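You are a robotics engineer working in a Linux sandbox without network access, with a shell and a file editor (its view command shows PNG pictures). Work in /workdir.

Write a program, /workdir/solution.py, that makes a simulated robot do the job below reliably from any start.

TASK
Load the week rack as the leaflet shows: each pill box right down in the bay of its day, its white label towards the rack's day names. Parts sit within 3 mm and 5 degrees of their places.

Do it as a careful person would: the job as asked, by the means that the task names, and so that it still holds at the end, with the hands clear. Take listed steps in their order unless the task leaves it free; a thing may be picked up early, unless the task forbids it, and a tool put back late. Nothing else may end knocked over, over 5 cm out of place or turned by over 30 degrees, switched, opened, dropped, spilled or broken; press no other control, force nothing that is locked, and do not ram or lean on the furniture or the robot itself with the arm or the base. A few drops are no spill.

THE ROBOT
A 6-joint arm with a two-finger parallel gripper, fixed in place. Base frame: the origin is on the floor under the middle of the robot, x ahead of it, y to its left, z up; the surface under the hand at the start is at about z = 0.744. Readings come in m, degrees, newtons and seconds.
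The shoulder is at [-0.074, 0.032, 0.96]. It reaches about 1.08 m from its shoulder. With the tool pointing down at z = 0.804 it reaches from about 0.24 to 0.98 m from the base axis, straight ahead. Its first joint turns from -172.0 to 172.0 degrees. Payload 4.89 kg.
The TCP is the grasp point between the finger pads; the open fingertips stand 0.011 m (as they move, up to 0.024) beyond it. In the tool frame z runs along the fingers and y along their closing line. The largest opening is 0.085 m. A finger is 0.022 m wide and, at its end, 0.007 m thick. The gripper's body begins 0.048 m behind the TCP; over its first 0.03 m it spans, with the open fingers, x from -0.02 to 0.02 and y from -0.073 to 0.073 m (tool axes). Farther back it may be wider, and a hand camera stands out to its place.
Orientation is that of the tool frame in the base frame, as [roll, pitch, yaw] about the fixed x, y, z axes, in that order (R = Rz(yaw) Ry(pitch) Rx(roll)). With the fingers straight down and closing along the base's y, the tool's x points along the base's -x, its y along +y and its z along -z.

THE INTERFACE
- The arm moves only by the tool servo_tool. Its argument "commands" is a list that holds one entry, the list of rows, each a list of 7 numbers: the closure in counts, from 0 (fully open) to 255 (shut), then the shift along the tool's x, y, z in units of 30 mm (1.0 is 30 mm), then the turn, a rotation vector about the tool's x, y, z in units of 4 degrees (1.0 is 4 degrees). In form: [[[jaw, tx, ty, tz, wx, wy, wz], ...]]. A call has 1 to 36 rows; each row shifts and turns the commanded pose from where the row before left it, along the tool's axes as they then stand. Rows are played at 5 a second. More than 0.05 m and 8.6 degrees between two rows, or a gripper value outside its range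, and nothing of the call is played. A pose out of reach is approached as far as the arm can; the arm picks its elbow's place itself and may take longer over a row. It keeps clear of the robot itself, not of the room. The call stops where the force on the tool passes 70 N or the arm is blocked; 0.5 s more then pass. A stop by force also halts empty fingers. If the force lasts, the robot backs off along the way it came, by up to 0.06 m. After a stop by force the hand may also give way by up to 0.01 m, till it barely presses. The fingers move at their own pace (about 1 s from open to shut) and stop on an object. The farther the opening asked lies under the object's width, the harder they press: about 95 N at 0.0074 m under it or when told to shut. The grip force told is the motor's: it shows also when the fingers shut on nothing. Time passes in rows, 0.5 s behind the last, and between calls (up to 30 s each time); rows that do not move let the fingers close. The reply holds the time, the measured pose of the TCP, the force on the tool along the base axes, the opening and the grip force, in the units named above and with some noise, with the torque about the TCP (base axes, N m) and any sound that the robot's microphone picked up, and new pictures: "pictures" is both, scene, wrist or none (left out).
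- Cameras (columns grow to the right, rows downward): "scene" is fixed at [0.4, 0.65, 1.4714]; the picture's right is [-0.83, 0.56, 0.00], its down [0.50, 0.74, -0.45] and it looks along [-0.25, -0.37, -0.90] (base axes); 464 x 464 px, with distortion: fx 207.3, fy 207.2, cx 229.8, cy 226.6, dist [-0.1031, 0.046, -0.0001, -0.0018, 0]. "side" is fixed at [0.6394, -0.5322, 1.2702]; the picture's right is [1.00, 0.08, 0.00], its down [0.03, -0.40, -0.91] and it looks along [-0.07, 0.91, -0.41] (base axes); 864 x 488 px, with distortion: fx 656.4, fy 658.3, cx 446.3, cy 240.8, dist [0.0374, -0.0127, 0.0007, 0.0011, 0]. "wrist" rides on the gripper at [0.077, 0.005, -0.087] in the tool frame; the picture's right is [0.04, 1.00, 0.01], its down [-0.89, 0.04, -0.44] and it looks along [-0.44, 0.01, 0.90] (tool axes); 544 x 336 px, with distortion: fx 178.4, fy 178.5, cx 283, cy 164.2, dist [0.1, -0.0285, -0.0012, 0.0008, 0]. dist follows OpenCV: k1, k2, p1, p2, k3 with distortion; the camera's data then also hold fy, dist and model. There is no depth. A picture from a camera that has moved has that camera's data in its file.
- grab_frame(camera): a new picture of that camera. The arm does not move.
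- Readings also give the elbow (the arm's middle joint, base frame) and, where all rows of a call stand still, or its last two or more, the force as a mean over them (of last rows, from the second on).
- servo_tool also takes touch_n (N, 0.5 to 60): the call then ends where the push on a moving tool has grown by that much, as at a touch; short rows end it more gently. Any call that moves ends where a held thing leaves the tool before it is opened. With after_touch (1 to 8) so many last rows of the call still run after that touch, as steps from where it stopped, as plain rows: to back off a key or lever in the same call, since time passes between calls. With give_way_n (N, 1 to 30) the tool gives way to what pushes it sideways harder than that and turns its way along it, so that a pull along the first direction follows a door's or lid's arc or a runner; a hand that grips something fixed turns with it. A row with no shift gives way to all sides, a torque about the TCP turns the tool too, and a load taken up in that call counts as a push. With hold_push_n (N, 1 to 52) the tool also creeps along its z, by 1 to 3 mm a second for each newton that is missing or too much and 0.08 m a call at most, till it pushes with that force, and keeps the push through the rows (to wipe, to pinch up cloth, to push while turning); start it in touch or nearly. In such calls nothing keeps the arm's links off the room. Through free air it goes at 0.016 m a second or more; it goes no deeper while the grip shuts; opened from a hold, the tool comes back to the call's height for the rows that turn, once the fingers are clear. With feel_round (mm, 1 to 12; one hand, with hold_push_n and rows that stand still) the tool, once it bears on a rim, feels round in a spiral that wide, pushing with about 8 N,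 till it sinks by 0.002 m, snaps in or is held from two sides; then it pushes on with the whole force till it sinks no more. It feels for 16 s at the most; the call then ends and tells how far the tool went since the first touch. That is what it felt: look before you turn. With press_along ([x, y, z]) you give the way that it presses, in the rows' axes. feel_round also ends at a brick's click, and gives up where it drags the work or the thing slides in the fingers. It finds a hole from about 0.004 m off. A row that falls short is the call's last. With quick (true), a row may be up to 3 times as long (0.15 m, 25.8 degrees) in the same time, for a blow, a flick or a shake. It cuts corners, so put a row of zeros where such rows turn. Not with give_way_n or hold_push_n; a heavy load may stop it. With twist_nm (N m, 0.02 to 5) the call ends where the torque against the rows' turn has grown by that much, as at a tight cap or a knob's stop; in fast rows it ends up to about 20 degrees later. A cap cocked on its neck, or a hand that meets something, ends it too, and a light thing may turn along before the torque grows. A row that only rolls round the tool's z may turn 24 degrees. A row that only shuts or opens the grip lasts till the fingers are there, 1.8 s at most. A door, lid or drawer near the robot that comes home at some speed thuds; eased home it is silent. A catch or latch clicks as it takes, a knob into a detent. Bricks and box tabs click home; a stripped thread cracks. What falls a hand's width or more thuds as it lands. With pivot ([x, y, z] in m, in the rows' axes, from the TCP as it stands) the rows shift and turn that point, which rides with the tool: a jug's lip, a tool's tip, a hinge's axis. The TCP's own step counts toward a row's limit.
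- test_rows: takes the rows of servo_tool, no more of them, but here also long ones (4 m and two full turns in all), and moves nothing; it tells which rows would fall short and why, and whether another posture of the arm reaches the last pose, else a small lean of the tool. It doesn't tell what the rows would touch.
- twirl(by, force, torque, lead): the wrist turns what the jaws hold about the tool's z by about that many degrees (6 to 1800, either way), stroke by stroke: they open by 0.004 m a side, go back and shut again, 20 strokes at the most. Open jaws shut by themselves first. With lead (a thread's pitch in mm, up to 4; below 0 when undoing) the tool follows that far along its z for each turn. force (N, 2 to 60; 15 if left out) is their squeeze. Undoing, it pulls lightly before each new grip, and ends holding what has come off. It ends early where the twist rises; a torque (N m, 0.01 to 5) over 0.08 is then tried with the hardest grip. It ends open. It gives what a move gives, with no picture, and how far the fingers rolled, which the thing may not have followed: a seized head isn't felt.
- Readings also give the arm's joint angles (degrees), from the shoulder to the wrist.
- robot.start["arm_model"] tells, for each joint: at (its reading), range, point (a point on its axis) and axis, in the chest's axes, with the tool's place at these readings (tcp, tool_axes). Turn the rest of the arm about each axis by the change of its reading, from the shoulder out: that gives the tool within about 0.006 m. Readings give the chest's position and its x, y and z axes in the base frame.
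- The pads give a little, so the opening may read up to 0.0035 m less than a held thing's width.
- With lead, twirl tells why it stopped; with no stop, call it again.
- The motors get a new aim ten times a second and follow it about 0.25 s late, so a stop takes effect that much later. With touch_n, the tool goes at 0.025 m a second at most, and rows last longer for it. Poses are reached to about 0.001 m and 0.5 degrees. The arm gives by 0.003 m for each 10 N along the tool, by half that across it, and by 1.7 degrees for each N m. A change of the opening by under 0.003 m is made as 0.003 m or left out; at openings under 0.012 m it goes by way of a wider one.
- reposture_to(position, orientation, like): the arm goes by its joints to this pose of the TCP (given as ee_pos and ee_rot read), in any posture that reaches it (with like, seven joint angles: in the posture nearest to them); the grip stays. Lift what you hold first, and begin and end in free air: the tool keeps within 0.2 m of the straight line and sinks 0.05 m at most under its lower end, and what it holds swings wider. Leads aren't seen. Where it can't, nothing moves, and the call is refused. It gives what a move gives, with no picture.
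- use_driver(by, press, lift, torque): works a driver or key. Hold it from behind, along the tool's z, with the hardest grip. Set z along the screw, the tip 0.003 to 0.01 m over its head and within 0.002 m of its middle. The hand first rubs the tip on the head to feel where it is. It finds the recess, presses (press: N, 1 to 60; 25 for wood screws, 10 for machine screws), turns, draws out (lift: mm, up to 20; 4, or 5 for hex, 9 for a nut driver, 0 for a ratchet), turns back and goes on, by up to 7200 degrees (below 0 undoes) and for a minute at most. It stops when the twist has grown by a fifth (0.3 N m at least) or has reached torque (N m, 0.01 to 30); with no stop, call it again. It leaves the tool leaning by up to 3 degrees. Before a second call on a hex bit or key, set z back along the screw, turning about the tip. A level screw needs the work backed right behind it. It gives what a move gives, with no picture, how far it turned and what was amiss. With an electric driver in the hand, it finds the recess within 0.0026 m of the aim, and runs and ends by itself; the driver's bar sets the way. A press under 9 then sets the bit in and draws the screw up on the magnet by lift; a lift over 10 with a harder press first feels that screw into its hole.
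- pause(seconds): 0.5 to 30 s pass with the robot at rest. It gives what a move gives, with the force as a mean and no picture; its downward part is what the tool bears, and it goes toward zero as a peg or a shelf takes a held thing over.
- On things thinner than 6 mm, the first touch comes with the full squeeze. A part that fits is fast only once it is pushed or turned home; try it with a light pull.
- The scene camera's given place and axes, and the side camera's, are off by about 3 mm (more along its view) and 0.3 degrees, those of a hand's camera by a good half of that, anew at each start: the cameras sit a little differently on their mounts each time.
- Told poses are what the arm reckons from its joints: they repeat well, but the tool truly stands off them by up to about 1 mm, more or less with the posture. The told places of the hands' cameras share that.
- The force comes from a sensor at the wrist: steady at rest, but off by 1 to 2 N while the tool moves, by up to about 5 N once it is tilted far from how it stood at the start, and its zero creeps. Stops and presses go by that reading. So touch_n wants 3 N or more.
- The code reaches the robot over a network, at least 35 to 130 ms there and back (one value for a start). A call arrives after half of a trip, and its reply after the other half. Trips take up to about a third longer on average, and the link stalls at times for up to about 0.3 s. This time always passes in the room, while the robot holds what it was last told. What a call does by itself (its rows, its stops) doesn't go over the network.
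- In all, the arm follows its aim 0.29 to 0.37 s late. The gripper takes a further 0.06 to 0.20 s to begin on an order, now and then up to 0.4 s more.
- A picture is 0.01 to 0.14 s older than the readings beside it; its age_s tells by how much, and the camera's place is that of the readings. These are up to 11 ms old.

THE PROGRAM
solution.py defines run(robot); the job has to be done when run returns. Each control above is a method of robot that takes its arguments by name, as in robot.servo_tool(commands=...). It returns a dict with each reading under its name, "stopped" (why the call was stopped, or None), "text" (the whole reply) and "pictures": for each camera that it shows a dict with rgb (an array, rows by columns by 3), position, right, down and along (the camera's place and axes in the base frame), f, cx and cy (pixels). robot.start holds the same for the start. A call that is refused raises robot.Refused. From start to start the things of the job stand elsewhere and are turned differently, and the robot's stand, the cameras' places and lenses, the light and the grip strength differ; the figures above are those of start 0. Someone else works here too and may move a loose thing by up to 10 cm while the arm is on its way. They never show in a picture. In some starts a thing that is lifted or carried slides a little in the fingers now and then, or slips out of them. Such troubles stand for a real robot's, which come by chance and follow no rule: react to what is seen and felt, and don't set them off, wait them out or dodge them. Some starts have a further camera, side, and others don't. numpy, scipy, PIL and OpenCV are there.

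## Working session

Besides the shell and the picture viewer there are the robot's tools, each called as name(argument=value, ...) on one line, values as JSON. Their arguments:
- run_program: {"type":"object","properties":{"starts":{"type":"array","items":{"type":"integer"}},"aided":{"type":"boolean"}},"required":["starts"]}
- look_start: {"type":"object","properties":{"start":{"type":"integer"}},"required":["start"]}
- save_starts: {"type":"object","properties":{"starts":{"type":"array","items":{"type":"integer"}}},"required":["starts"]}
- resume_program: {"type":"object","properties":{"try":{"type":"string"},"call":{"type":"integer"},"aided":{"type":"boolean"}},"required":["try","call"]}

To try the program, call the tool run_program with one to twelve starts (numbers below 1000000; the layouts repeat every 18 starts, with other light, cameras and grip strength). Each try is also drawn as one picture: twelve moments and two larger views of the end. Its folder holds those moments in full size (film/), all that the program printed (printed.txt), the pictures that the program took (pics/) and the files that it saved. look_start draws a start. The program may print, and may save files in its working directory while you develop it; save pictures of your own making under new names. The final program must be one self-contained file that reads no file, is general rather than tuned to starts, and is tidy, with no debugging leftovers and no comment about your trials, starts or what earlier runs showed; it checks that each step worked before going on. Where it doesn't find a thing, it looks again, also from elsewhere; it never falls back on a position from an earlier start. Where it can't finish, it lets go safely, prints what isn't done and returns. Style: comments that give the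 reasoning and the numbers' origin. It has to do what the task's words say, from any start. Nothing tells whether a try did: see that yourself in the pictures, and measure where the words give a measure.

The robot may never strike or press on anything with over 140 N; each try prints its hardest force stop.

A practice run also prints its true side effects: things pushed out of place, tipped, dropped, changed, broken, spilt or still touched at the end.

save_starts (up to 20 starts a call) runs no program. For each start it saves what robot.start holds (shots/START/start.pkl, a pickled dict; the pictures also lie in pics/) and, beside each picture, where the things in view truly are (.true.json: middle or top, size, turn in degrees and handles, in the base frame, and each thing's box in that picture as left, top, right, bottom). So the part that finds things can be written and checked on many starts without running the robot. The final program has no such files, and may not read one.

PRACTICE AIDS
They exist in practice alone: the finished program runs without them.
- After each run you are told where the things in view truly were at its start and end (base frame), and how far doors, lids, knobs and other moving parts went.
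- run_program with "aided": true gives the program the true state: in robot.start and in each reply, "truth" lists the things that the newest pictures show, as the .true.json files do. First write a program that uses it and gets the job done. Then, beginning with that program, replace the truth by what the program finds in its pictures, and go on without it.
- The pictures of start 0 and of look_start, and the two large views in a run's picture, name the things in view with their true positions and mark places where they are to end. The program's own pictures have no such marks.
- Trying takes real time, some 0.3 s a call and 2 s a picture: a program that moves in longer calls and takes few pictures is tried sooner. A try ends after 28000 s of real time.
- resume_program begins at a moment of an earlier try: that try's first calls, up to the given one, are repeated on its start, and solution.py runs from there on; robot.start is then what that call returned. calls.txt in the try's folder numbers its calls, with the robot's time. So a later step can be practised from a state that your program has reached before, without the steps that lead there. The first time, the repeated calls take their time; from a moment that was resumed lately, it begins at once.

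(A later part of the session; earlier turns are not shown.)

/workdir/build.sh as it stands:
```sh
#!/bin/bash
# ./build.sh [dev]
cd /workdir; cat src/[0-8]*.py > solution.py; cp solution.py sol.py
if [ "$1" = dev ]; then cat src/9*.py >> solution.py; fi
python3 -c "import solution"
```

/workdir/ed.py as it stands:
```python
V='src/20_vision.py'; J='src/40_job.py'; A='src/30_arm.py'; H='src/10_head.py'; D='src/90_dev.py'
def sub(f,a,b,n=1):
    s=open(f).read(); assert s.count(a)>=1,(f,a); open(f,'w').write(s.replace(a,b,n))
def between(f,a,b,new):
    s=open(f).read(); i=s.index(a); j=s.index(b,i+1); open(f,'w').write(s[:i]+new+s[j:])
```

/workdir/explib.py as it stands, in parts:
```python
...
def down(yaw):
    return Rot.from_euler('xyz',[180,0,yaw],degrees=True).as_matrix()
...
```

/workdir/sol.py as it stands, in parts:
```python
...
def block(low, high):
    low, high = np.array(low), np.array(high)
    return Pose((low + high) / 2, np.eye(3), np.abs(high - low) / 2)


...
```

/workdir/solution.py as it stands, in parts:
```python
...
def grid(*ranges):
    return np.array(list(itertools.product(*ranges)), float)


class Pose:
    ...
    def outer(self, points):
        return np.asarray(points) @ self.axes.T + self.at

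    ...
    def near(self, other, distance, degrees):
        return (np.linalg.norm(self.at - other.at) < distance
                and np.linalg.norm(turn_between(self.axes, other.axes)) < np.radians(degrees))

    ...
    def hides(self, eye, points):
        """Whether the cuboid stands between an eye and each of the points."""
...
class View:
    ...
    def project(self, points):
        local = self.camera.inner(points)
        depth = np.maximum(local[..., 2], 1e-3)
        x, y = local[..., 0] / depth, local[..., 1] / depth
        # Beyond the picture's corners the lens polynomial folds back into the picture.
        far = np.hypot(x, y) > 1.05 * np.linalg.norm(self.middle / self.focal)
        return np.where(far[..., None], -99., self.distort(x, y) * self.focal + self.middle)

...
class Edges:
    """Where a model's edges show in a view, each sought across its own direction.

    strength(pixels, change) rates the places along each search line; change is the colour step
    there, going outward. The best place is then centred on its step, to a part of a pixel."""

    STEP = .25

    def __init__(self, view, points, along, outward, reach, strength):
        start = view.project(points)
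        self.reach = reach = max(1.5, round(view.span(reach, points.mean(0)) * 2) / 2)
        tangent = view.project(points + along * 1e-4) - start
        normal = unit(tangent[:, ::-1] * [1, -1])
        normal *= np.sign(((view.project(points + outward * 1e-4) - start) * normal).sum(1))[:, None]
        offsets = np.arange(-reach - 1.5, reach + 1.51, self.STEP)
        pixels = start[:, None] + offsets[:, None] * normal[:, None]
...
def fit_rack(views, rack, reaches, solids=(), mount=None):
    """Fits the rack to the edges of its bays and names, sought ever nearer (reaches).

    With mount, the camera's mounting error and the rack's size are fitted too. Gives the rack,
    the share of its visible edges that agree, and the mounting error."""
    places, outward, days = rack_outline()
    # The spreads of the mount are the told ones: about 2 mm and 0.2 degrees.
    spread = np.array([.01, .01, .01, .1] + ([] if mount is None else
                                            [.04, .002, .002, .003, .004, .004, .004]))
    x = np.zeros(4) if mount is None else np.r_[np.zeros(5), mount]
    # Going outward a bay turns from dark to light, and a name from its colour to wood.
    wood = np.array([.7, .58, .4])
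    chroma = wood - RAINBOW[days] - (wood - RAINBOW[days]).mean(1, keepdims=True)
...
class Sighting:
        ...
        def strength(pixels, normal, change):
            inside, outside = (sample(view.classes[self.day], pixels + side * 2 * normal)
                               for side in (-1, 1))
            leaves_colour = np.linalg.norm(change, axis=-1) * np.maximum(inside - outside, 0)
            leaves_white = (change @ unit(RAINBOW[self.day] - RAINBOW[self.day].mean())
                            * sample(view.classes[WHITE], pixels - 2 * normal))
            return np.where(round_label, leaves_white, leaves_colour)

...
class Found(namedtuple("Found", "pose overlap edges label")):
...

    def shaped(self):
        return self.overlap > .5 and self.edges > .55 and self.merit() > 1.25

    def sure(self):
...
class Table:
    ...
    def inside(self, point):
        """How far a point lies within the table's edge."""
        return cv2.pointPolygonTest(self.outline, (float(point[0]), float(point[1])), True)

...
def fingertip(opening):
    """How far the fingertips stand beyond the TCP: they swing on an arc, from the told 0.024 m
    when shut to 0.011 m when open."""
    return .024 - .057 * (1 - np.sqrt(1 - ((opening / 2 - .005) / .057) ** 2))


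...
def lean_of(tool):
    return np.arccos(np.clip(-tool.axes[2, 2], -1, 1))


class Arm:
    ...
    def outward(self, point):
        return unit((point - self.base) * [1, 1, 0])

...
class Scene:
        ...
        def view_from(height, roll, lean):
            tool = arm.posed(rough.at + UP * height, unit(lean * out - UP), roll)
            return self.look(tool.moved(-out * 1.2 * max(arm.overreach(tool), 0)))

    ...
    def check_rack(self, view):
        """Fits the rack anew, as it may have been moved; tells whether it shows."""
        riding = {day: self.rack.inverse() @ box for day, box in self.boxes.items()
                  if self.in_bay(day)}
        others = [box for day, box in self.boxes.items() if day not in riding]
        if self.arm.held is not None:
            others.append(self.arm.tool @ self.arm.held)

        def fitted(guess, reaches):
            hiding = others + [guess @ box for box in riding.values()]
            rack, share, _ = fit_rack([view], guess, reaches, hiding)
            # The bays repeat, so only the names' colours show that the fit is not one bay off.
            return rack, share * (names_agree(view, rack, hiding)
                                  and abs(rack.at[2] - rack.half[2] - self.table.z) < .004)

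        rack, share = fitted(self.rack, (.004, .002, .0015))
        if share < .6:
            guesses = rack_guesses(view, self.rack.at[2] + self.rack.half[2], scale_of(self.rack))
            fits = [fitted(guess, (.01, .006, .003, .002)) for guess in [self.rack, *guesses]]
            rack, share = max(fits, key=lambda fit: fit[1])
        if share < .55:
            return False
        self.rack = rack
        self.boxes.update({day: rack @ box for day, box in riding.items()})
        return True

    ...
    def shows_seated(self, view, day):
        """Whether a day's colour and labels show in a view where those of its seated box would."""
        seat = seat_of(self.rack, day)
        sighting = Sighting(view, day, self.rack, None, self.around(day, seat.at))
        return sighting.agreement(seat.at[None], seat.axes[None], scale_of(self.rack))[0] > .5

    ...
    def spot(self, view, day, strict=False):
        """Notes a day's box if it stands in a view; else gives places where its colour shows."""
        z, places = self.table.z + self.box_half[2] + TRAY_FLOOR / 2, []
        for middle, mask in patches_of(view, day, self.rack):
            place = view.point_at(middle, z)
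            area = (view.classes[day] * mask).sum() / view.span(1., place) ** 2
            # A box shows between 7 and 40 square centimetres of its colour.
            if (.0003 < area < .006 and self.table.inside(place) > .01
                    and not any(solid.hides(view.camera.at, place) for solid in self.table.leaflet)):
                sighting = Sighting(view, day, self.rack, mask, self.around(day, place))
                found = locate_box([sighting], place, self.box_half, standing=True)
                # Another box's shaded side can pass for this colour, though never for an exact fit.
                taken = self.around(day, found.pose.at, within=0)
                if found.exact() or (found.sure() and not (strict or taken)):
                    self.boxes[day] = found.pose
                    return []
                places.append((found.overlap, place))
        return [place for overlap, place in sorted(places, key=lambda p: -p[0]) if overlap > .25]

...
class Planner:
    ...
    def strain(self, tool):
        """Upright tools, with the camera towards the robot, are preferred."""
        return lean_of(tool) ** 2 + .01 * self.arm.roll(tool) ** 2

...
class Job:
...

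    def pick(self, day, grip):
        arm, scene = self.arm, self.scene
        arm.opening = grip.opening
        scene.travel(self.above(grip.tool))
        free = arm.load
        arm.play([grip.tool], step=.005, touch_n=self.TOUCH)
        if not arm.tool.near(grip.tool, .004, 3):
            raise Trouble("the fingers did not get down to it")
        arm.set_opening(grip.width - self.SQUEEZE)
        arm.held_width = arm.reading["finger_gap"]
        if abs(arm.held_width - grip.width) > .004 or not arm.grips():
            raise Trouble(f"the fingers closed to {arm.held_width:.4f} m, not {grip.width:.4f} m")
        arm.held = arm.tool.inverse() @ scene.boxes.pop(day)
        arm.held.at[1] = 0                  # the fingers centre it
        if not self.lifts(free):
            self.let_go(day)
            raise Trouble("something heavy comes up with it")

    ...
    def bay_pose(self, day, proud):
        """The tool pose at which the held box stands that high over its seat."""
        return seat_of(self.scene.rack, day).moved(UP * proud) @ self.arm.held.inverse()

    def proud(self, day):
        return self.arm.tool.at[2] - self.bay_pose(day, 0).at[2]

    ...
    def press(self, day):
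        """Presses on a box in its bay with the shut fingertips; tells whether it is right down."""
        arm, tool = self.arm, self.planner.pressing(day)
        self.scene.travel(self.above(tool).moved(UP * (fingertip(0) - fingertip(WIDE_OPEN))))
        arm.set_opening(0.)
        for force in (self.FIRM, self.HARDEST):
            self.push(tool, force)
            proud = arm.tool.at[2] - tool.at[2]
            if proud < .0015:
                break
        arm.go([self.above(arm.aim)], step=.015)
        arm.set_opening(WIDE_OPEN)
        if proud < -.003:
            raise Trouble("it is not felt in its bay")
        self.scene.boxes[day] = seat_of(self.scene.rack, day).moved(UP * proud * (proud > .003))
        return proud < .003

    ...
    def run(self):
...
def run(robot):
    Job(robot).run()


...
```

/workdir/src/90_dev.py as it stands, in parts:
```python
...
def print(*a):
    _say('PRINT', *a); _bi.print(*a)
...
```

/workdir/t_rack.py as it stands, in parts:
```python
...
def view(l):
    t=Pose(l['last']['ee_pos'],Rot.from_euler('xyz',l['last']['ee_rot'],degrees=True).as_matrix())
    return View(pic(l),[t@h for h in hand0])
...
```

View /workdir/pics/m.png

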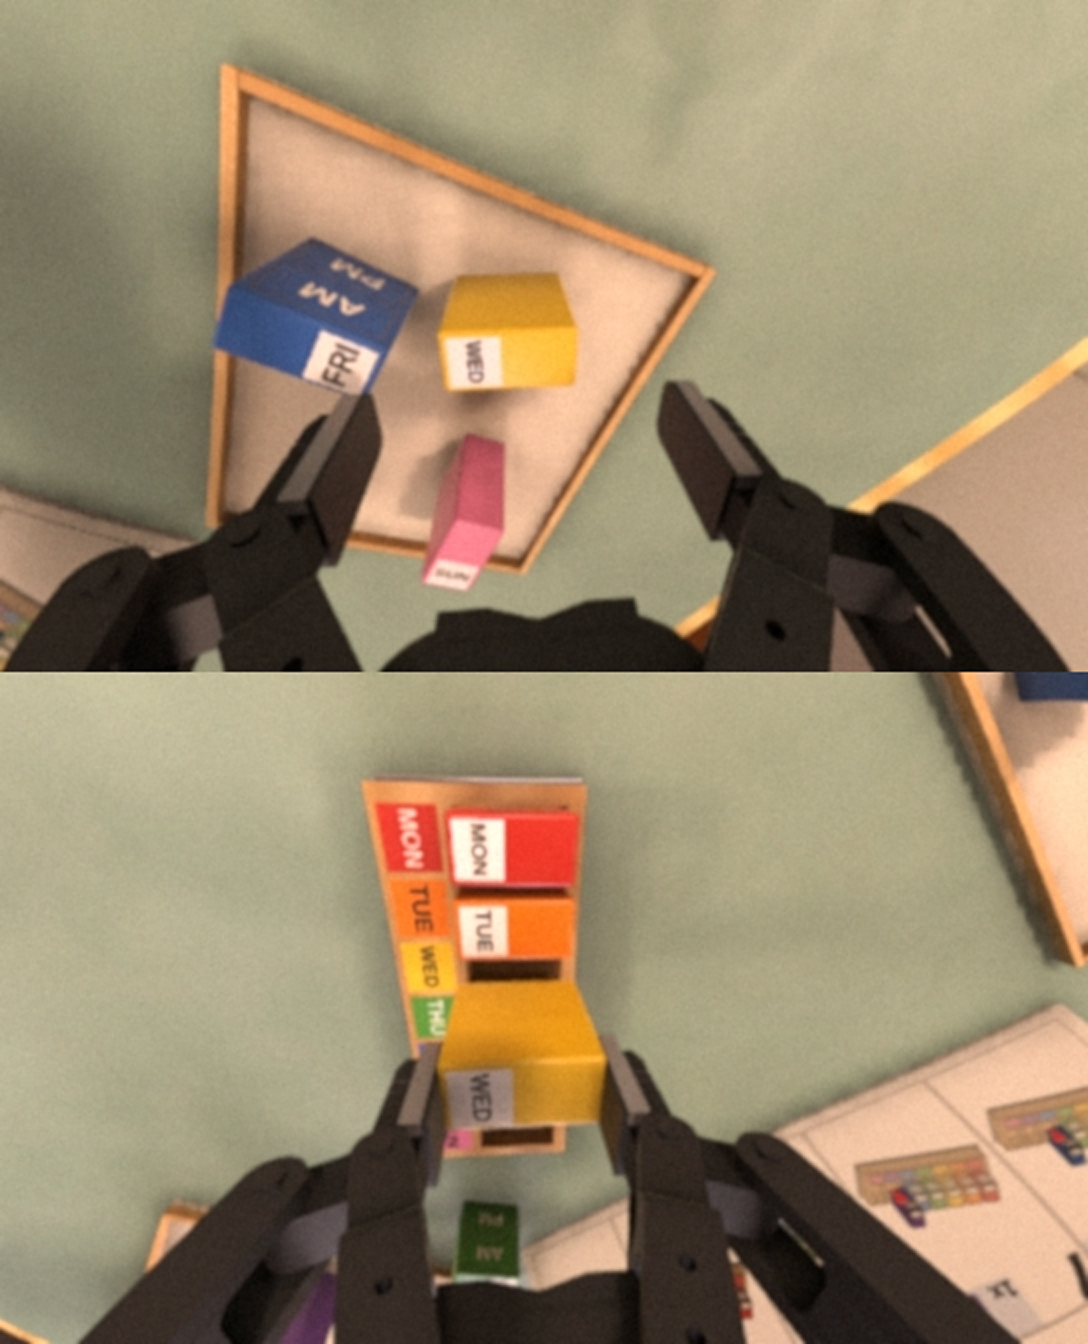

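```bash
cd /workdir && python3 - <<'E'
from ed import *
between(A,'    for side in (-1, 1):\n        solids +=','    return solids','''    for side in (-1, 1):
        face, heel = side * inner, tip - .038
        solids += [block((-.011, face, tip - .02), (.011, face + side * .008, tip)),         # pad
                   block((-.008, face, tip - .02), (.008, face + side * .012, tip - .004)),  # rib
                   block((-.011, face, heel), (.011, face + side * .014, tip - .02)),
                   block((-.018, face * .8, -.05), (.018, face + side * .03, heel))]         # links
''')
E
./build.sh; awk 'length>100{print FILENAME":"FNR": "$0}' src/[0-8]*.py; python3 - <<'E'
import re,collections
s=open('/workdir/sol.py').read()
names=set(re.findall(r'^\s*(?:def|class) (\w+)',s,re.M))|set(re.findall(r'\b[A-Z][A-Z_]{2,}\b',s))|set(re.findall(r'self\.(\w+)',s))
print([n for n in names if len(re.findall(r'\b'+n+r'\b',s))<2])
E
python3 -m pyflakes sol.py 2>&1 | head; python3 -m pycodestyle --max-line-length=100 sol.py 2>&1 | head -3
```

```text
src/20_vision.py:143:         normal *= np.sign(((view.project(points + outward * 1e-4) - start) * normal).sum(1))[:, None]
src/20_vision.py:445:         edges = Edges(view, box.outer(points), along @ box.axes.T, out @ box.axes.T, reach, strength)
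src/30_arm.py:130:             count = int(max(np.linalg.norm(shift) / step, np.linalg.norm(spin) / self.MOST_TURN)) + 1
src/30_arm.py:156:         return self.reading["finger_force"] > 3 and self.reading["finger_gap"] > self.held_width - .003
src/40_job.py:113:         views += [view_from(*way) for way in ((.1, 0, .45), (.11, -2.1, 0), (.11, 2.1, 0), (.11, 0, 0))]
src/40_job.py:181:                     and not any(solid.hides(view.camera.at, place) for solid in self.table.leaflet)):
src/40_job.py:375:         options = [(self.strain(tool), tool, target) for tool, target in tools if lean_of(tool) < 1.2]
src/40_job.py:391:             pad = grid(np.arange(-.01, .011, .002), [0], fingertip(width) - np.arange(.001, .03, .002))
src/40_job.py:577:         if not (scene.check_rack(view) and self.bay_pose(day, self.proud(day)).near(arm.tool, .005, 5)):
['INTER_LINEAR', 'CC_STAT_AREA', '__matmul__']
python3.13: No module named pyflakes
python3.13: No module named pycodestyle
```

```bash
cd /workdir && python3 - <<'E'
from ed import *
sub(V,'''        normal *= np.sign(((view.project(points + outward * 1e-4) - start) * normal).sum(1))[:, None]
''','''        away = view.project(points + outward * 1e-4) - start
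        normal *= np.sign((away * normal).sum(1, keepdims=True))
''')
sub(V,'''        edges = Edges(view, box.outer(points), along @ box.axes.T, out @ box.axes.T, reach, strength)
''','''        edges = Edges(view, box.outer(points), along @ box.axes.T, out @ box.axes.T,
                      reach, strength)
''')
sub(V,'''    strength(pixels, change) rates the places along each search line; change is the colour step
    there, going outward. The best place is then centred on its step, to a part of a pixel."""

    STEP = .25
''','''    strength(pixels, normal, change) rates the places along each search line; change is the
    colour step there, going outward. The best place is then centred on its step."""

    STEP = .25                              # pixels between the places tried
''')
sub(A,'''            count = int(max(np.linalg.norm(shift) / step, np.linalg.norm(spin) / self.MOST_TURN)) + 1
''','''            count = 1 + int(max(np.linalg.norm(shift) / step,
                                np.linalg.norm(spin) / self.MOST_TURN))
''')
sub(A,'''        return self.reading["finger_force"] > 3 and self.reading["finger_gap"] > self.held_width - .003
''','''        return (self.reading["finger_force"] > 3
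                and self.reading["finger_gap"] > self.held_width - .003)
''')
sub(J,'''        views += [view_from(*way) for way in ((.1, 0, .45), (.11, -2.1, 0), (.11, 2.1, 0), (.11, 0, 0))]
''','''        # One leaning view gives the height; three more lie a third of a turn apart.
        views += [view_from(.1, 0, .45)] + [view_from(.11, roll, 0) for roll in (-2.1, 2.1, 0)]
''')
sub(J,'''            # A box shows between 7 and 40 square centimetres of its colour.
            if (.0003 < area < .006 and self.table.inside(place) > .01
                    and not any(solid.hides(view.camera.at, place) for solid in self.table.leaflet)):
''','''            printed = any(solid.hides(view.camera.at, place) for solid in self.table.leaflet)
            # A box shows between 7 and 40 square centimetres of its colour.
            if .0003 < area < .006 and self.table.inside(place) > .01 and not printed:
''')
sub(J,'''        options = [(self.strain(tool), tool, target) for tool, target in tools if lean_of(tool) < 1.2]
''','''        options = [(self.strain(tool), tool, target) for tool, target in tools
                   if lean_of(tool) < 1.2]  # leaning further, the wrist would meet the table
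''')
sub(J,'''            pad = grid(np.arange(-.01, .011, .002), [0], fingertip(width) - np.arange(.001, .03, .002))
''','''            pad = grid(np.arange(-.01, .011, .002), [0],
                       fingertip(width) - np.arange(.001, .03, .002))
''')
sub(J,'''        if not (scene.check_rack(view) and self.bay_pose(day, self.proud(day)).near(arm.tool, .005, 5)):
''','''        if not (scene.check_rack(view)
                and self.bay_pose(day, self.proud(day)).near(arm.tool, .005, 5)):
''')
sub(J,'''    def pick(self, day, grip):
''','''    def pick(self, day, grip):
        """Takes a box; the opening has to match its width, within the told give of the pads."""
''')
sub(J,'''        """Presses on a box in its bay with the shut fingertips; tells whether it is right down."""
''','''        """Presses on a box in its bay with the shut fingertips, which feel its height better than
        the camera sees it; tells whether it is right down, within the task's 3 mm."""
''')
sub(V,'''    the share of its visible edges that agree, and the mounting error."""''','''    the share of its visible edges that agree (about 0.9 if right), and the mounting error."""''')
sub(V,'''    def shaped(self):
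''','''    def shaped(self):
        """The outline fits, though perhaps with the label at the other end."""
''')
sub(J,'''        """Whether a day's colour and labels show in a view where those of its seated box would."""
''','''        """Whether a day's colour and labels show in a view where those of its seated box would.
        A seated box rates about 0.9, and one turned round or an empty bay about 0.3 at most."""
''')
sub(J,'''        rack, share = fitted(self.rack, (.004''','''        rack, share = fitted(self.rack, (.004''')
E
./build.sh; awk 'length>100{print FILENAME":"FNR": "$0}' src/[0-8]*.py; grep -n -i -E "start [0-9]|trial|debug|truth|open\(|pickle|earlier|runs?\b" solution.py; sed -n '/    def press(self/,$p' solution.py
```

```text
27:# The parts' design, measured in close pictures; one common scale factor is fitted at each run.
609:    """Improves a pose's agreement by ever smaller trial steps. Each row of freedoms is a first
1619:        """Runs a step on a box. After a trouble the hand is emptied without dropping anything,
1662:    def run(self):
1680:def run(robot):
1681:    Job(robot).run()
    def press(self, day):
        """Presses on a box in its bay with the shut fingertips, which feel its height better than
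        the camera sees it; tells whether it is right down, within the task's 3 mm."""
        arm, tool = self.arm, self.planner.pressing(day)
        self.scene.travel(self.above(tool).moved(UP * (fingertip(0) - fingertip(WIDE_OPEN))))
        arm.set_opening(0.)
        for force in (self.FIRM, self.HARDEST):
            self.push(tool, force)
            proud = arm.tool.at[2] - tool.at[2]
            if proud < .0015:
                break
        arm.go([self.above(arm.aim)], step=.015)
        arm.set_opening(WIDE_OPEN)
        if proud < -.003:
            raise Trouble("it is not felt in its bay")
        self.scene.boxes[day] = seat_of(self.scene.rack, day).moved(UP * proud * (proud > .003))
        return proud < .003

    def set_aside(self, day):
        grip = self.approach(day, to_bay=False)
        if grip:
            self.pick(day, grip)
            self.deliver(day, to_bay=False)
        return bool(grip)

    def make_room(self, day):
        """Sets aside the loose box that stands nearest to this one or to its bay."""
        scene = self.scene
        places = np.array([scene.boxes[day].at, seat_of(scene.rack, day).at])
        gaps = {other: box.distance(places).min() for other, box in scene.boxes.items()
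                if other != day and not scene.in_bay(other)}
        if not any(self.attempt(self.set_aside, other)
                   for other in sorted(gaps, key=gaps.get) if gaps[other] < .12):
            raise Trouble("no grip on it is clear")

    def loose(self, day):
        return day in self.jammed or not self.scene.in_bay(day)

    def advance(self, day):
        """Takes a box one stage on; tells whether it is now right down in its bay. Each look may
        show that it stands otherwise than was thought, so that is asked anew after each."""
        grip = self.loose(day) and self.approach(day, to_bay=True)
        if self.loose(day):
            if not grip:
                self.make_room(day)
                return False
            self.jammed.discard(day)
            self.pick(day, grip)
            self.deliver(day, to_bay=True)
        if not self.loose(day):
            self.scene.review(day, self.above(self.planner.pressing(day)))
        if not self.loose(day) and not self.press(day):
            self.jammed.add(day)
        return not self.loose(day)

    def attempt(self, step, day):
        """Runs a step on a box. After a trouble the hand is emptied without dropping anything,
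        and the box has to be found anew."""
        arm = self.arm
        try:
            return step(day)
        except Trouble as trouble:
            print(f"{DAYS[day]}'s box: {trouble}")
        with contextlib.suppress(Trouble):
            if arm.held is not None:
                tool, _ = self.planner.choose_target(day, to_bay=False)
                self.scene.travel(self.above(tool))
        with contextlib.suppress(Trouble):
            if arm.held is not None:
                self.lower(arm.aim.moved(UP * (self.scene.table.z - arm.bulk(arm.aim)[:, 2].min())))
        arm.held = None
        self.scene.forget(day)
        self.withdraw()
        arm.opening = WIDE_OPEN
        return False

    def load(self, day):
        for _ in range(self.STAGES):
            if day not in self.scene.boxes and not self.attempt(self.scene.search, day):
                print(f"{DAYS[day]}'s box is nowhere to be seen")
                return
            if self.attempt(self.advance, day):
                self.done.add(day)
                return

    def check(self):
        """Looks the rack over. A box counts as done only if it shows in its seat in some view."""
        scene, unseen = self.scene, set(self.done)
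        self.arm.opening = WIDE_OPEN
        for day, angle in ((3, 0), (1, -.8), (5, .8)):
            side = turn(UP * angle) @ -scene.rack.axes[:, 1]
            view = scene.look(scene.viewpoint(seat_of(scene.rack, day).at, side, .05, .12))
            if not scene.check_rack(view):
                scene.find_rack_again()
            unseen -= {day for day in unseen if scene.shows_seated(view, day)}
            if not unseen:
                return
        self.done -= unseen

    def run(self):
        try:
            self.scene.survey()
            for _ in range(3):
                for day in sorted(set(range(7)) - self.done):
                    self.load(day)
                self.check()
                if len(self.done) == 7:
                    break
            rack = self.scene.rack.at
            self.scene.travel(self.scene.viewpoint(rack, -self.arm.outward(rack), .2, .25))
        except Trouble as trouble:
            print(f"Stopped: {trouble}")
        left = [name for day, name in enumerate(DAYS) if day not in self.done]
        print(f"Not seen right down in their bays: {', '.join(left)}" if left
              else "All seven boxes are right down in their bays.")


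def run(robot):
    Job(robot).run()
```

```bash
cd /workdir && python3 - <<'E'
from ed import *
sub(H,"one common scale factor is fitted at each run.","their common scale is fitted on the spot.")
sub(V,'''by ever smaller trial steps. Each row of freedoms is a first
    step's size''','''by ever smaller random steps. Each row of freedoms is a first
    step's size''')
E
./build.sh; grep -c development solution.py; md5sum solution.py
```

```text
0
e4133e98ba63a55f4e4eb16d56d7371d  solution.py
```

run_program(starts=[100,101,102,103,104,105,106,107,108,109,110,111])

```text
start 100: the program ran to its end; ended at 706 s after 306 calls; force stops 0; side effects: none; picture: runs/016_start100/film.png
truly, at the start (base frame, m): week rack middle [0.502, 0.664, 0.758], turned -166.0 degrees; monday pill box middle [0.892, 0.367, 0.772], turned -63.0 degrees; tuesday pill box middle [0.31, 0.847, 0.777], turned 43.0 degrees; wednesday pill box middle [0.297, 0.771, 0.777], turned 49.0 degrees; thursday pill box middle [0.226, 0.842, 0.777], turned 178.0 degrees; friday pill box middle [0.318, 0.689, 0.772], turned 85.0 degrees; saturday pill box middle [0.653, 0.47, 0.777], turned -156.0 degrees; sunday pill box middle [0.765, 0.493, 0.777], turned -123.0 degrees
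truly, at the end (base frame, m): week rack middle [0.502, 0.664, 0.758], turned -166.0 degrees; monday pill box middle [0.591, 0.672, 0.78], turned -166.0 degrees; tuesday pill box middle [0.562, 0.665, 0.78], turned -166.0 degrees; wednesday pill box middle [0.534, 0.658, 0.78], turned -166.0 degrees; thursday pill box middle [0.506, 0.651, 0.78], turned -166.0 degrees; friday pill box middle [0.477, 0.644, 0.78], turned -166.0 degrees; saturday pill box middle [0.449, 0.637, 0.78], turned -166.0 degrees; sunday pill box middle [0.421, 0.63, 0.78], turned -166.0 degrees; chemist tray middle [0.699, 0.469, 0.75], turned -52.0 degrees; pill box tray middle [0.261, 0.82, 0.75], turned -89.0 degrees; pill rack leaflet middle [0.742, 0.782, 0.876], turned -50.0 degrees
Wednesday's box: it slipped out of the fingers
Wednesday's box: it does not show where it was
Wednesday's box: it slipped out of the fingers
All seven boxes are right down in their bays.

start 101: the program ran to its end; ended at 445 s after 221 calls; force stops 0; side effects: none; picture: runs/016_start101/film.png
truly, at the start (base frame, m): week rack middle [0.642, 0.578, 0.764], turned 39.0 degrees; monday pill box middle [0.428, 0.806, 0.783], turned 64.0 degrees; tuesday pill box middle [0.852, 0.207, 0.783], turned -124.0 degrees; wednesday pill box middle [0.498, 0.754, 0.783], turned -102.0 degrees; thursday pill box middle [0.783, 0.276, 0.783], turned -118.0 degrees; friday pill box middle [0.532, 0.658, 0.778], turned -75.0 degrees; saturday pill box middle [0.74, 0.236, 0.783], turned -59.0 degrees; sunday pill box middle [0.515, 0.81, 0.783], turned -34.0 degrees
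truly, at the end (base frame, m): week rack middle [0.642, 0.578, 0.764], turned 39.0 degrees; monday pill box middle [0.562, 0.532, 0.787], turned 39.0 degrees; tuesday pill box middle [0.586, 0.551, 0.787], turned 39.0 degrees; wednesday pill box middle [0.61, 0.57, 0.787], turned 39.0 degrees; thursday pill box middle [0.634, 0.59, 0.787], turned 39.0 degrees; friday pill box middle [0.658, 0.609, 0.787], turned 39.0 degrees; saturday pill box middle [0.682, 0.628, 0.787], turned 39.0 degrees; sunday pill box middle [0.706, 0.648, 0.789], turned 39.0 degrees; pill box tray middle [0.45, 0.78, 0.755], turned -66.0 degrees; pill rack leaflet middle [0.879, 0.687, 0.881], turned -58.0 degrees; chemist tray middle [0.806, 0.237, 0.755], turned -69.0 degrees
Saturday's box: it slipped out of the fingers
All seven boxes are right down in their bays.

start 102: the program ran to its end; ended at 411 s after 204 calls; force stops 0; side effects: none; picture: runs/016_start102/film.png
truly, at the start (base frame, m): week rack middle [0.544, 0.614, 0.755], turned -26.0 degrees; monday pill box middle [0.909, 0.346, 0.769], turned 57.0 degrees; tuesday pill box middle [0.339, 0.842, 0.774], turned -76.0 degrees; wednesday pill box middle [0.49, 0.798, 0.769], turned 95.0 degrees; thursday pill box middle [0.456, 0.887, 0.774], turned 109.0 degrees; friday pill box middle [0.441, 0.747, 0.769], turned 118.0 degrees; saturday pill box middle [0.787, 0.483, 0.774], turned -173.0 degrees; sunday pill box middle [0.71, 0.38, 0.774], turned 55.0 degrees
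truly, at the end (base frame, m): week rack middle [0.544, 0.614, 0.755], turned -26.0 degrees; monday pill box middle [0.469, 0.667, 0.778], turned -27.0 degrees; tuesday pill box middle [0.496, 0.653, 0.778], turned -26.0 degrees; wednesday pill box middle [0.523, 0.64, 0.778], turned -27.0 degrees; thursday pill box middle [0.551, 0.627, 0.778], turned -27.0 degrees; friday pill box middle [0.578, 0.613, 0.778], turned -26.0 degrees; saturday pill box middle [0.605, 0.6, 0.778], turned -27.0 degrees; sunday pill box middle [0.632, 0.586, 0.778], turned -27.0 degrees; chemist tray middle [0.723, 0.424, 0.746], turned -71.0 degrees; pill rack leaflet middle [0.8, 0.755, 0.872], turned -54.0 degrees
All seven boxes are right down in their bays.

start 103: the program ran to its end; ended at 467 s after 227 calls; force stops 0; side effects: none; picture: runs/016_start103/film.png
truly, at the start (base frame, m): week rack middle [0.495, 0.675, 0.765], turned -107.0 degrees; monday pill box middle [0.799, 0.523, 0.784], turned -171.0 degrees; tuesday pill box middle [0.66, 0.494, 0.784], turned -80.0 degrees; wednesday pill box middle [0.417, 0.893, 0.778], turned 54.0 degrees; thursday pill box middle [0.206, 0.891, 0.784], turned 102.0 degrees; friday pill box middle [0.346, 0.818, 0.778], turned 57.0 degrees; saturday pill box middle [0.744, 0.572, 0.784], turned -161.0 degrees; sunday pill box middle [0.252, 0.995, 0.784], turned 177.0 degrees
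truly, at the end (base frame, m): week rack middle [0.496, 0.677, 0.765], turned -106.0 degrees; monday pill box middle [0.535, 0.76, 0.787], turned -106.0 degrees; tuesday pill box middle [0.526, 0.731, 0.787], turned -106.0 degrees; wednesday pill box middle [0.517, 0.702, 0.787], turned -105.0 degrees; thursday pill box middle [0.509, 0.673, 0.787], turned -106.0 degrees; friday pill box middle [0.501, 0.644, 0.787], turned -106.0 degrees; saturday pill box middle [0.492, 0.615, 0.787], turned -106.0 degrees; sunday pill box middle [0.483, 0.585, 0.787], turned -105.0 degrees; chemist tray middle [0.709, 0.533, 0.756], turned -78.0 degrees; pill rack leaflet middle [0.744, 0.851, 0.882], turned -40.0 degrees
Tuesday's box: it slipped out of the fingers
All seven boxes are right down in their bays.

start 104: the program ran to its end; ended at 419 s after 211 calls; force stops 0; side effects: none; picture: runs/016_start104/film.png
truly, at the start (base frame, m): week rack middle [0.404, 0.636, 0.764], turned -6.0 degrees; monday pill box middle [0.759, 0.508, 0.778], turned -126.0 degrees; tuesday pill box middle [0.238, 0.829, 0.783], turned -157.0 degrees; wednesday pill box middle [0.304, 0.875, 0.783], turned 127.0 degrees; thursday pill box middle [0.617, 0.583, 0.778], turned -119.0 degrees; friday pill box middle [0.187, 0.876, 0.783], turned -70.0 degrees; saturday pill box middle [0.578, 0.396, 0.783], turned -78.0 degrees; sunday pill box middle [0.267, 0.959, 0.783], turned -2.0 degrees; chemist tray middle [0.626, 0.392, 0.755], turned -41.0 degrees
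truly, at the end (base frame, m): week rack middle [0.404, 0.636, 0.764], turned -6.0 degrees; monday pill box middle [0.315, 0.66, 0.787], turned -6.0 degrees; tuesday pill box middle [0.345, 0.657, 0.787], turned -6.0 degrees; wednesday pill box middle [0.376, 0.654, 0.787], turned -6.0 degrees; thursday pill box middle [0.406, 0.651, 0.787], turned -6.0 degrees; friday pill box middle [0.437, 0.647, 0.787], turned -6.0 degrees; saturday pill box middle [0.467, 0.644, 0.787], turned -7.0 degrees; sunday pill box middle [0.497, 0.641, 0.787], turned -6.0 degrees; chemist tray middle [0.626, 0.392, 0.755], turned -41.0 degrees; pill rack leaflet middle [0.648, 0.798, 0.881], turned -27.0 degrees; pill box tray middle [0.266, 0.885, 0.755], turned -62.0 degrees
All seven boxes are right down in their bays.

start 105: the program ran to its end; ended at 594 s after 273 calls; force stops 0; side effects: none; picture: runs/016_start105/film.png
truly, at the start (base frame, m): week rack middle [0.507, 0.517, 0.762], turned -53.0 degrees; monday pill box middle [0.743, 0.359, 0.781], turned 137.0 degrees; tuesday pill box middle [0.662, 0.281, 0.781], turned -95.0 degrees; wednesday pill box middle [0.346, 0.659, 0.781], turned 178.0 degrees; thursday pill box middle [0.263, 0.7, 0.781], turned -110.0 degrees; friday pill box middle [0.373, 0.724, 0.781], turned 179.0 degrees; saturday pill box middle [0.688, 0.392, 0.781], turned 163.0 degrees; sunday pill box middle [0.345, 0.925, 0.776], turned -124.0 degrees; pill box tray middle [0.305, 0.712, 0.753], turned -32.0 degrees
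truly, at the end (base frame, m): week rack middle [0.507, 0.519, 0.762], turned -54.0 degrees; monday pill box middle [0.466, 0.6, 0.786], turned -54.0 degrees; tuesday pill box middle [0.484, 0.576, 0.785], turned -54.0 degrees; wednesday pill box middle [0.501, 0.551, 0.785], turned -54.0 degrees; thursday pill box middle [0.519, 0.527, 0.785], turned -54.0 degrees; friday pill box middle [0.537, 0.503, 0.786], turned -54.0 degrees; saturday pill box middle [0.554, 0.479, 0.785], turned -54.0 degrees; sunday pill box middle [0.572, 0.454, 0.785], turned -54.0 degrees; chemist tray middle [0.7, 0.348, 0.753], turned -52.0 degrees; pill box tray middle [0.305, 0.712, 0.753], turned -32.0 degrees; pill rack leaflet middle [0.732, 0.697, 0.879], turned -45.0 degrees
Tuesday's box: something heavy comes up with it
Sunday's box: it slipped out of the fingers
All seven boxes are right down in their bays.

start 106: the program ran to its end; ended at 590 s after 262 calls; force stops 0; side effects: none; picture: runs/016_start106/film.png
truly, at the start (base frame, m): week rack middle [0.353, 0.753, 0.756], turned -113.0 degrees; monday pill box middle [0.199, 0.923, 0.775], turned 78.0 degrees; tuesday pill box middle [0.646, 0.512, 0.775], turned -33.0 degrees; wednesday pill box middle [0.182, 0.859, 0.775], turned -171.0 degrees; thursday pill box middle [0.593, 0.651, 0.77], turned -55.0 degrees; friday pill box middle [0.127, 0.993, 0.775], turned 58.0 degrees; saturday pill box middle [0.046, 0.876, 0.775], turned 28.0 degrees; sunday pill box middle [0.758, 0.476, 0.775], turned -172.0 degrees
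truly, at the end (base frame, m): week rack middle [0.353, 0.753, 0.756], turned -113.0 degrees; monday pill box middle [0.4, 0.83, 0.778], turned -113.0 degrees; tuesday pill box middle [0.389, 0.803, 0.778], turned -113.0 degrees; wednesday pill box middle [0.377, 0.775, 0.778], turned -113.0 degrees; thursday pill box middle [0.366, 0.748, 0.778], turned -113.0 degrees; friday pill box middle [0.354, 0.72, 0.778], turned -112.0 degrees; saturday pill box middle [0.343, 0.693, 0.778], turned -113.0 degrees; sunday pill box middle [0.332, 0.665, 0.778], turned -112.0 degrees; pill box tray middle [0.136, 0.917, 0.747], turned -24.0 degrees; pill rack leaflet middle [0.623, 0.895, 0.874], turned -32.0 degrees
Monday's box: it slipped out of the fingers
All seven boxes are right down in their bays.

start 107: the program ran to its end; ended at 399 s after 193 calls; force stops 0; side effects: none; picture: runs/016_start107/film.png
truly, at the start (base frame, m): week rack middle [0.396, 0.604, 0.755], turned 83.0 degrees; monday pill box middle [0.704, 0.491, 0.774], turned 17.0 degrees; tuesday pill box middle [0.048, 0.794, 0.774], turned 133.0 degrees; wednesday pill box middle [0.296, 0.851, 0.769], turned -53.0 degrees; thursday pill box middle [0.599, 0.487, 0.774], turned -126.0 degrees; friday pill box middle [0.16, 0.794, 0.774], turned 109.0 degrees; saturday pill box middle [0.107, 0.907, 0.774], turned -140.0 degrees; sunday pill box middle [0.64, 0.401, 0.774], turned 161.0 degrees
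truly, at the end (base frame, m): week rack middle [0.396, 0.605, 0.755], turned 83.0 degrees; monday pill box middle [0.373, 0.52, 0.777], turned 83.0 degrees; tuesday pill box middle [0.376, 0.549, 0.777], turned 82.0 degrees; wednesday pill box middle [0.38, 0.578, 0.777], turned 84.0 degrees; thursday pill box middle [0.383, 0.607, 0.777], turned 84.0 degrees; friday pill box middle [0.387, 0.635, 0.777], turned 83.0 degrees; saturday pill box middle [0.391, 0.664, 0.777], turned 84.0 degrees; sunday pill box middle [0.394, 0.693, 0.777], turned 84.0 degrees; chemist tray middle [0.639, 0.459, 0.747], turned -33.0 degrees
All seven boxes are right down in their bays.

start 108: the program ran to its end; ended at 393 s after 199 calls; force stops 0; side effects: none; picture: runs/016_start108/film.png
truly, at the start (base frame, m): week rack middle [0.584, 0.381, 0.76], turned -148.0 degrees; monday pill box middle [0.905, 0.137, 0.774], turned 123.0 degrees; tuesday pill box middle [0.43, 0.716, 0.779], turned -97.0 degrees; wednesday pill box middle [0.492, 0.612, 0.774], turned -49.0 degrees; thursday pill box middle [0.411, 0.62, 0.779], turned -178.0 degrees; friday pill box middle [0.816, 0.264, 0.779], turned 38.0 degrees; saturday pill box middle [0.331, 0.682, 0.779], turned 21.0 degrees; sunday pill box middle [0.704, 0.139, 0.779], turned -96.0 degrees; chemist tray middle [0.733, 0.216, 0.751], turned -37.0 degrees
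truly, at the end (base frame, m): week rack middle [0.584, 0.381, 0.76], turned -148.0 degrees; monday pill box middle [0.67, 0.418, 0.783], turned -147.0 degrees; tuesday pill box middle [0.644, 0.401, 0.783], turned -147.0 degrees; wednesday pill box middle [0.618, 0.385, 0.783], turned -147.0 degrees; thursday pill box middle [0.592, 0.369, 0.783], turned -148.0 degrees; friday pill box middle [0.566, 0.352, 0.783], turned -148.0 degrees; saturday pill box middle [0.54, 0.336, 0.783], turned -148.0 degrees; sunday pill box middle [0.514, 0.319, 0.783], turned -148.0 degrees; chemist tray middle [0.733, 0.216, 0.751], turned -37.0 degrees
All seven boxes are right down in their bays.

start 109: the program ran to its end; ended at 381 s after 196 calls; force stops 0; side effects: none; picture: runs/016_start109/film.png
truly, at the start (base frame, m): week rack middle [0.572, 0.452, 0.761], turned 118.0 degrees; monday pill box middle [0.374, 0.766, 0.78], turned 114.0 degrees; tuesday pill box middle [0.793, 0.248, 0.78], turned 89.0 degrees; wednesday pill box middle [0.469, 0.799, 0.78], turned 80.0 degrees; thursday pill box middle [0.734, 0.286, 0.78], turned 104.0 degrees; friday pill box middle [0.658, 0.214, 0.78], turned 173.0 degrees; saturday pill box middle [0.416, 0.738, 0.78], turned -62.0 degrees; sunday pill box middle [0.343, 0.846, 0.78], turned -27.0 degrees
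truly, at the end (base frame, m): week rack middle [0.572, 0.452, 0.761], turned 117.0 degrees; monday pill box middle [0.602, 0.364, 0.785], turned 118.0 degrees; tuesday pill box middle [0.588, 0.391, 0.784], turned 118.0 degrees; wednesday pill box middle [0.574, 0.418, 0.784], turned 117.0 degrees; thursday pill box middle [0.56, 0.446, 0.785], turned 117.0 degrees; friday pill box middle [0.546, 0.473, 0.784], turned 117.0 degrees; saturday pill box middle [0.532, 0.5, 0.785], turned 117.0 degrees; sunday pill box middle [0.517, 0.527, 0.784], turned 118.0 degrees; chemist tray middle [0.724, 0.244, 0.752], turned -62.0 degrees; pill rack leaflet middle [0.777, 0.666, 0.878], turned -61.0 degrees
All seven boxes are right down in their bays.

start 110: the program ran to its end; ended at 483 s after 231 calls; force stops 0; side effects: none; picture: runs/016_start110/film.png
truly, at the start (base frame, m): week rack middle [0.442, 0.505, 0.755], turned -40.0 degrees; monday pill box middle [0.684, 0.284, 0.774], turned 66.0 degrees; tuesday pill box middle [0.334, 0.762, 0.774], turned 30.0 degrees; wednesday pill box middle [0.41, 0.722, 0.769], turned 108.0 degrees; thursday pill box middle [0.625, 0.45, 0.769], turned 82.0 degrees; friday pill box middle [0.341, 0.657, 0.769], turned 110.0 degrees; saturday pill box middle [0.775, 0.346, 0.774], turned 172.0 degrees; sunday pill box middle [0.224, 0.717, 0.774], turned -75.0 degrees
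truly, at the end (base frame, m): week rack middle [0.442, 0.505, 0.755], turned -40.0 degrees; monday pill box middle [0.381, 0.574, 0.778], turned -40.0 degrees; tuesday pill box middle [0.405, 0.555, 0.778], turned -40.0 degrees; wednesday pill box middle [0.428, 0.536, 0.778], turned -40.0 degrees; thursday pill box middle [0.451, 0.516, 0.778], turned -40.0 degrees; friday pill box middle [0.475, 0.497, 0.778], turned -40.0 degrees; saturday pill box middle [0.498, 0.477, 0.778], turned -40.0 degrees; sunday pill box middle [0.521, 0.458, 0.778], turned -39.0 degrees; pill box tray middle [0.243, 0.756, 0.746], turned -47.0 degrees; chemist tray middle [0.737, 0.337, 0.746], turned -58.0 degrees
Thursday's box: it slipped out of the fingers
Thursday's box: it slipped out of the fingers
All seven boxes are right down in their bays.

start 111: the program ran to its end; ended at 515 s after 252 calls; force stops 0; side effects: none; picture: runs/016_start111/film.png
truly, at the start (base frame, m): week rack middle [0.605, 0.498, 0.757], turned -6.0 degrees; monday pill box middle [0.913, 0.127, 0.776], turned 6.0 degrees; tuesday pill box middle [0.514, 0.721, 0.776], turned -113.0 degrees; wednesday pill box middle [0.451, 0.671, 0.776], turned -159.0 degrees; thursday pill box middle [0.441, 0.725, 0.776], turned 91.0 degrees; friday pill box middle [0.846, 0.177, 0.776], turned 75.0 degrees; saturday pill box middle [0.865, 0.046, 0.776], turned -152.0 degrees; sunday pill box middle [0.414, 0.815, 0.771], turned -107.0 degrees
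truly, at the end (base frame, m): week rack middle [0.605, 0.498, 0.757], turned -6.0 degrees; monday pill box middle [0.515, 0.523, 0.78], turned -6.0 degrees; tuesday pill box middle [0.546, 0.519, 0.78], turned -6.0 degrees; wednesday pill box middle [0.577, 0.516, 0.78], turned -6.0 degrees; thursday pill box middle [0.607, 0.513, 0.78], turned -7.0 degrees; friday pill box middle [0.638, 0.509, 0.78], turned -7.0 degrees; saturday pill box middle [0.668, 0.506, 0.78], turned -7.0 degrees; sunday pill box middle [0.699, 0.502, 0.78], turned -7.0 degrees; pill box tray middle [0.488, 0.693, 0.748], turned -75.0 degrees; pill rack leaflet middle [0.885, 0.607, 0.874], turned -64.0 degrees
Thursday's box: it slipped out of the fingers
Sunday's box: it slipped out of the fingers
All seven boxes are right down in their bays.
```

```bash
cd /workdir && ls runs/016_start101 runs/016_start101/pics | head -20; tail -22 runs/016_start101/calls.txt | cut -c1-260; echo; sed -n 36,85p runs/016_start105/calls.txt | cut -c1-220
```

```text
runs/016_start101:
calls.txt
film
film.png
pics
printed.txt
solution.py

runs/016_start101/pics:
000_scene.json
000_scene.png
000_side.json
000_side.png
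000_wrist.json
000_wrist.png
002_wrist.json
002_wrist.png
004_wrist.json
004_wrist.png
007_wrist.json
200 407.3 s servo_tool
201 407.3 s grab_frame
202 409.0 s servo_tool
203 411.9 s servo_tool
204 411.9 s grab_frame
205 412.9 s servo_tool
206 415.1 s servo_tool
207 415.1 s grab_frame
208 417.4 s servo_tool
209 419.1 s servo_tool
210 420.6 s servo_tool
211 422.2 s servo_tool
212 422.2 s grab_frame
213 423.8 s servo_tool
214 425.9 s servo_tool
215 429.4 s servo_tool
216 433.1 s servo_tool
217 434.6 s servo_tool
218 437.1 s servo_tool
219 441.4 s servo_tool
220 441.5 s grab_frame
221 445.3 s servo_tool

36 76.6 s servo_tool
37 78.5 s servo_tool
38 80.0 s servo_tool
39 81.6 s servo_tool
40 81.7 s grab_frame
41 84.2 s servo_tool
42 86.3 s servo_tool
43 89.7 s servo_tool
44 93.5 s servo_tool
45 95.2 s servo_tool
46 97.7 s servo_tool
47 101.3 s servo_tool
48 101.4 s grab_frame
49 104.1 s servo_tool
50 106.6 s servo_tool
51 108.6 s servo_tool
52 110.3 s servo_tool
53 113.9 s servo_tool
54 114.0 s grab_frame
55 115.7 s servo_tool
56 118.7 s servo_tool
57 118.7 s grab_frame
58 119.8 s servo_tool
59 121.9 s servo_tool
60 122.0 s grab_frame
61 124.1 s servo_tool
62 125.8 s servo_tool
63 127.4 s servo_tool
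64 128.9 s servo_tool
65 129.1 s grab_frame
66 131.9 s servo_tool
67 134.0 s servo_tool
68 137.5 s servo_tool
69 140.9 s servo_tool
70 142.2 s servo_tool
71 144.8 s servo_tool
72 146.6 s servo_tool
73 146.6 s grab_frame
74 150.1 s servo_tool
75 152.4 s servo_tool
76 154.4 s servo_tool
77 156.7 s servo_tool
78 158.7 s servo_tool
79 161.3 s servo_tool
80 162.8 s servo_tool
81 164.3 s servo_tool
82 165.7 s servo_tool
83 169.7 s servo_tool
84 169.8 s grab_frame
85 171.7 s servo_tool
```

```bash
cd /workdir && cp solution.py final_v1.py && cat > solution.py <<'E'
import numpy as np
def run(robot):
    def show(tag, r):
        t=robot.grab_frame(camera='scene').get('truth',[])
        print(tag, r['ee_pos'], r['ee_rot'], r['ft_force'], (r['stopped'] or '')[:200], [(x['name'][:3],x['centre'][2]) for x in t if 'pill box' in x['name'] and 'tray' not in x['name'] and np.linalg.norm(np.array(x['centre'])[:2]-r['ee_pos'][:2])<.04])
    show('start', robot.start)
    jaw=255
    r=robot.servo_tool(commands=[[[jaw,0,0,.1,0,0,0]]*9+[[jaw]+[0]*6]],touch_n=55); show('55',r)
    r=robot.servo_tool(commands=[[[jaw,0,0,.1,0,0,0]]*9+[[jaw]+[0]*6]],touch_n=55); show('55',r)
    r=robot.servo_tool(commands=[[[jaw]+[0]*6]*10],hold_push_n=50); show('hold50',r)
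    r=robot.servo_tool(commands=[[[jaw]+[0]*6]*10],hold_push_n=5); show('hold5',r)
    r=robot.servo_tool(commands=[[[jaw,0,0,-.5,0,0,0]]*3]); show('up',r)
E
```

```text
(no output)
```

resume_program(try="016_start105", call=69, aided=true)

```text
start 105: the program ran to its end; ended at 152 s after 11 calls; force stops 1, the hardest at 75 N; side effects: none; picture: runs/017_start105/film.png
truly, at the start (base frame, m): week rack middle [0.507, 0.517, 0.762], turned -53.0 degrees; monday pill box middle [0.743, 0.359, 0.781], turned 137.0 degrees; tuesday pill box middle [0.662, 0.281, 0.781], turned -95.0 degrees; wednesday pill box middle [0.346, 0.659, 0.781], turned 178.0 degrees; thursday pill box middle [0.263, 0.7, 0.781], turned -110.0 degrees; friday pill box middle [0.373, 0.724, 0.781], turned 179.0 degrees; saturday pill box middle [0.688, 0.392, 0.781], turned 163.0 degrees; sunday pill box middle [0.345, 0.925, 0.776], turned -124.0 degrees; pill box tray middle [0.305, 0.712, 0.753], turned -32.0 degrees
truly, at the end (base frame, m): week rack middle [0.507, 0.517, 0.762], turned -53.0 degrees; monday pill box middle [0.465, 0.597, 0.786], turned -53.0 degrees; tuesday pill box middle [0.483, 0.574, 0.79], turned -53.0 degrees; wednesday pill box middle [0.346, 0.659, 0.781], turned 178.0 degrees; thursday pill box middle [0.263, 0.7, 0.781], turned -110.0 degrees; friday pill box middle [0.373, 0.724, 0.781], turned 179.0 degrees; saturday pill box middle [0.688, 0.392, 0.781], turned 163.0 degrees; sunday pill box middle [0.345, 0.925, 0.776], turned -124.0 degrees; pill box tray middle [0.305, 0.712, 0.753], turned -32.0 degrees; pill rack leaflet middle [0.732, 0.697, 0.879], turned -45.0 degrees; chemist tray middle [0.7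, 0.348, 0.753], turned -52.0 degrees
start [0.4839, 0.5758, 0.8435] [-179.8, 0.1, -53.0] [-0.1, -0.3, 2.1] stopped in row 14: the force on the tool changed by as much as was asked; the commanded pose now lies on the row's line, as far along as the tool got [('mon', 0.786), ('tue', 0.791)]
55 [0.484, 0.5759, 0.8427] [-179.3, 0.1, -53.0] [-9.5, -8.6, 52.6]  [('mon', 0.786), ('tue', 0.79)]
55 [0.4846, 0.577, 0.8426] [-180.0, 0.0, -53.0] [-2.7, -3.7, 8.4] stopped in row 4: the force on the tool passed its limit at 75 N (the readings are from after the stop); the commanded pose is now the measured one [('mon', 0.786), ('tue', 0.79)]
hold50 [0.4843, 0.5771, 0.8421] [-179.3, 0.0, -53.0] [-10.8, -10.6, 49.1]  [('mon', 0.786), ('tue', 0.79)]
hold5 [0.4843, 0.577, 0.8425] [-179.3, 0.1, -53.0] [-0.9, -0.4, 3.5]  [('mon', 0.786), ('tue', 0.79)]
up [0.4843, 0.5769, 0.8854] [-179.3, 0.2, -53.0] [-0.1, 0.4, -0.9]  [('mon', 0.786), ('tue', 0.79)]
```

resume_program(try="016_start101", call=216, aided=true)

```text
start 101: the program ran to its end; ended at 445 s after 11 calls; force stops 1, the hardest at 75 N; side effects: none; picture: runs/018_start101/film.png
truly, at the start (base frame, m): week rack middle [0.642, 0.578, 0.764], turned 39.0 degrees; monday pill box middle [0.428, 0.806, 0.783], turned 64.0 degrees; tuesday pill box middle [0.852, 0.207, 0.783], turned -124.0 degrees; wednesday pill box middle [0.498, 0.754, 0.783], turned -102.0 degrees; thursday pill box middle [0.783, 0.276, 0.783], turned -118.0 degrees; friday pill box middle [0.532, 0.658, 0.778], turned -75.0 degrees; saturday pill box middle [0.74, 0.236, 0.783], turned -59.0 degrees; sunday pill box middle [0.515, 0.81, 0.783], turned -34.0 degrees
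truly, at the end (base frame, m): week rack middle [0.642, 0.579, 0.764], turned 39.0 degrees; monday pill box middle [0.562, 0.532, 0.787], turned 39.0 degrees; tuesday pill box middle [0.586, 0.551, 0.787], turned 39.0 degrees; wednesday pill box middle [0.61, 0.571, 0.787], turned 39.0 degrees; thursday pill box middle [0.634, 0.59, 0.787], turned 39.0 degrees; friday pill box middle [0.658, 0.609, 0.787], turned 39.0 degrees; saturday pill box middle [0.682, 0.628, 0.787], turned 39.0 degrees; sunday pill box middle [0.706, 0.648, 0.787], turned 39.0 degrees; pill rack leaflet middle [0.879, 0.687, 0.881], turned -58.0 degrees; pill box tray middle [0.45, 0.78, 0.755], turned -66.0 degrees; chemist tray middle [0.806, 0.237, 0.755], turned -69.0 degrees
start [0.7106, 0.6527, 0.8442] [179.4, 6.2, -141.9] [-3.5, -3.1, 44.7]  [('sat', 0.787), ('sun', 0.789)]
55 [0.7114, 0.6531, 0.8425] [179.4, 5.6, -141.9] [-2.4, -1.4, 6.7] stopped in row 8: the force on the tool passed its limit at 75 N (the readings are from after the stop); the commanded pose is now the measured one [('sat', 0.787), ('sun', 0.787)]
55 [0.7116, 0.6533, 0.8421] [179.5, 5.7, -141.9] [-12.7, -10.8, 48.2]  [('sat', 0.787), ('sun', 0.787)]
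hold50 [0.7117, 0.6534, 0.8421] [179.5, 5.7, -141.9] [-12.5, -10.8, 48.3]  [('sat', 0.787), ('sun', 0.787)]
hold5 [0.7118, 0.6535, 0.8424] [179.4, 5.9, -141.9] [0.2, -0.1, 4.0]  [('sat', 0.787), ('sun', 0.787)]
up [0.7091, 0.6506, 0.8855] [179.4, 6.0, -141.9] [0.5, 0.3, -0.9]  [('sat', 0.787), ('sun', 0.787)]
```

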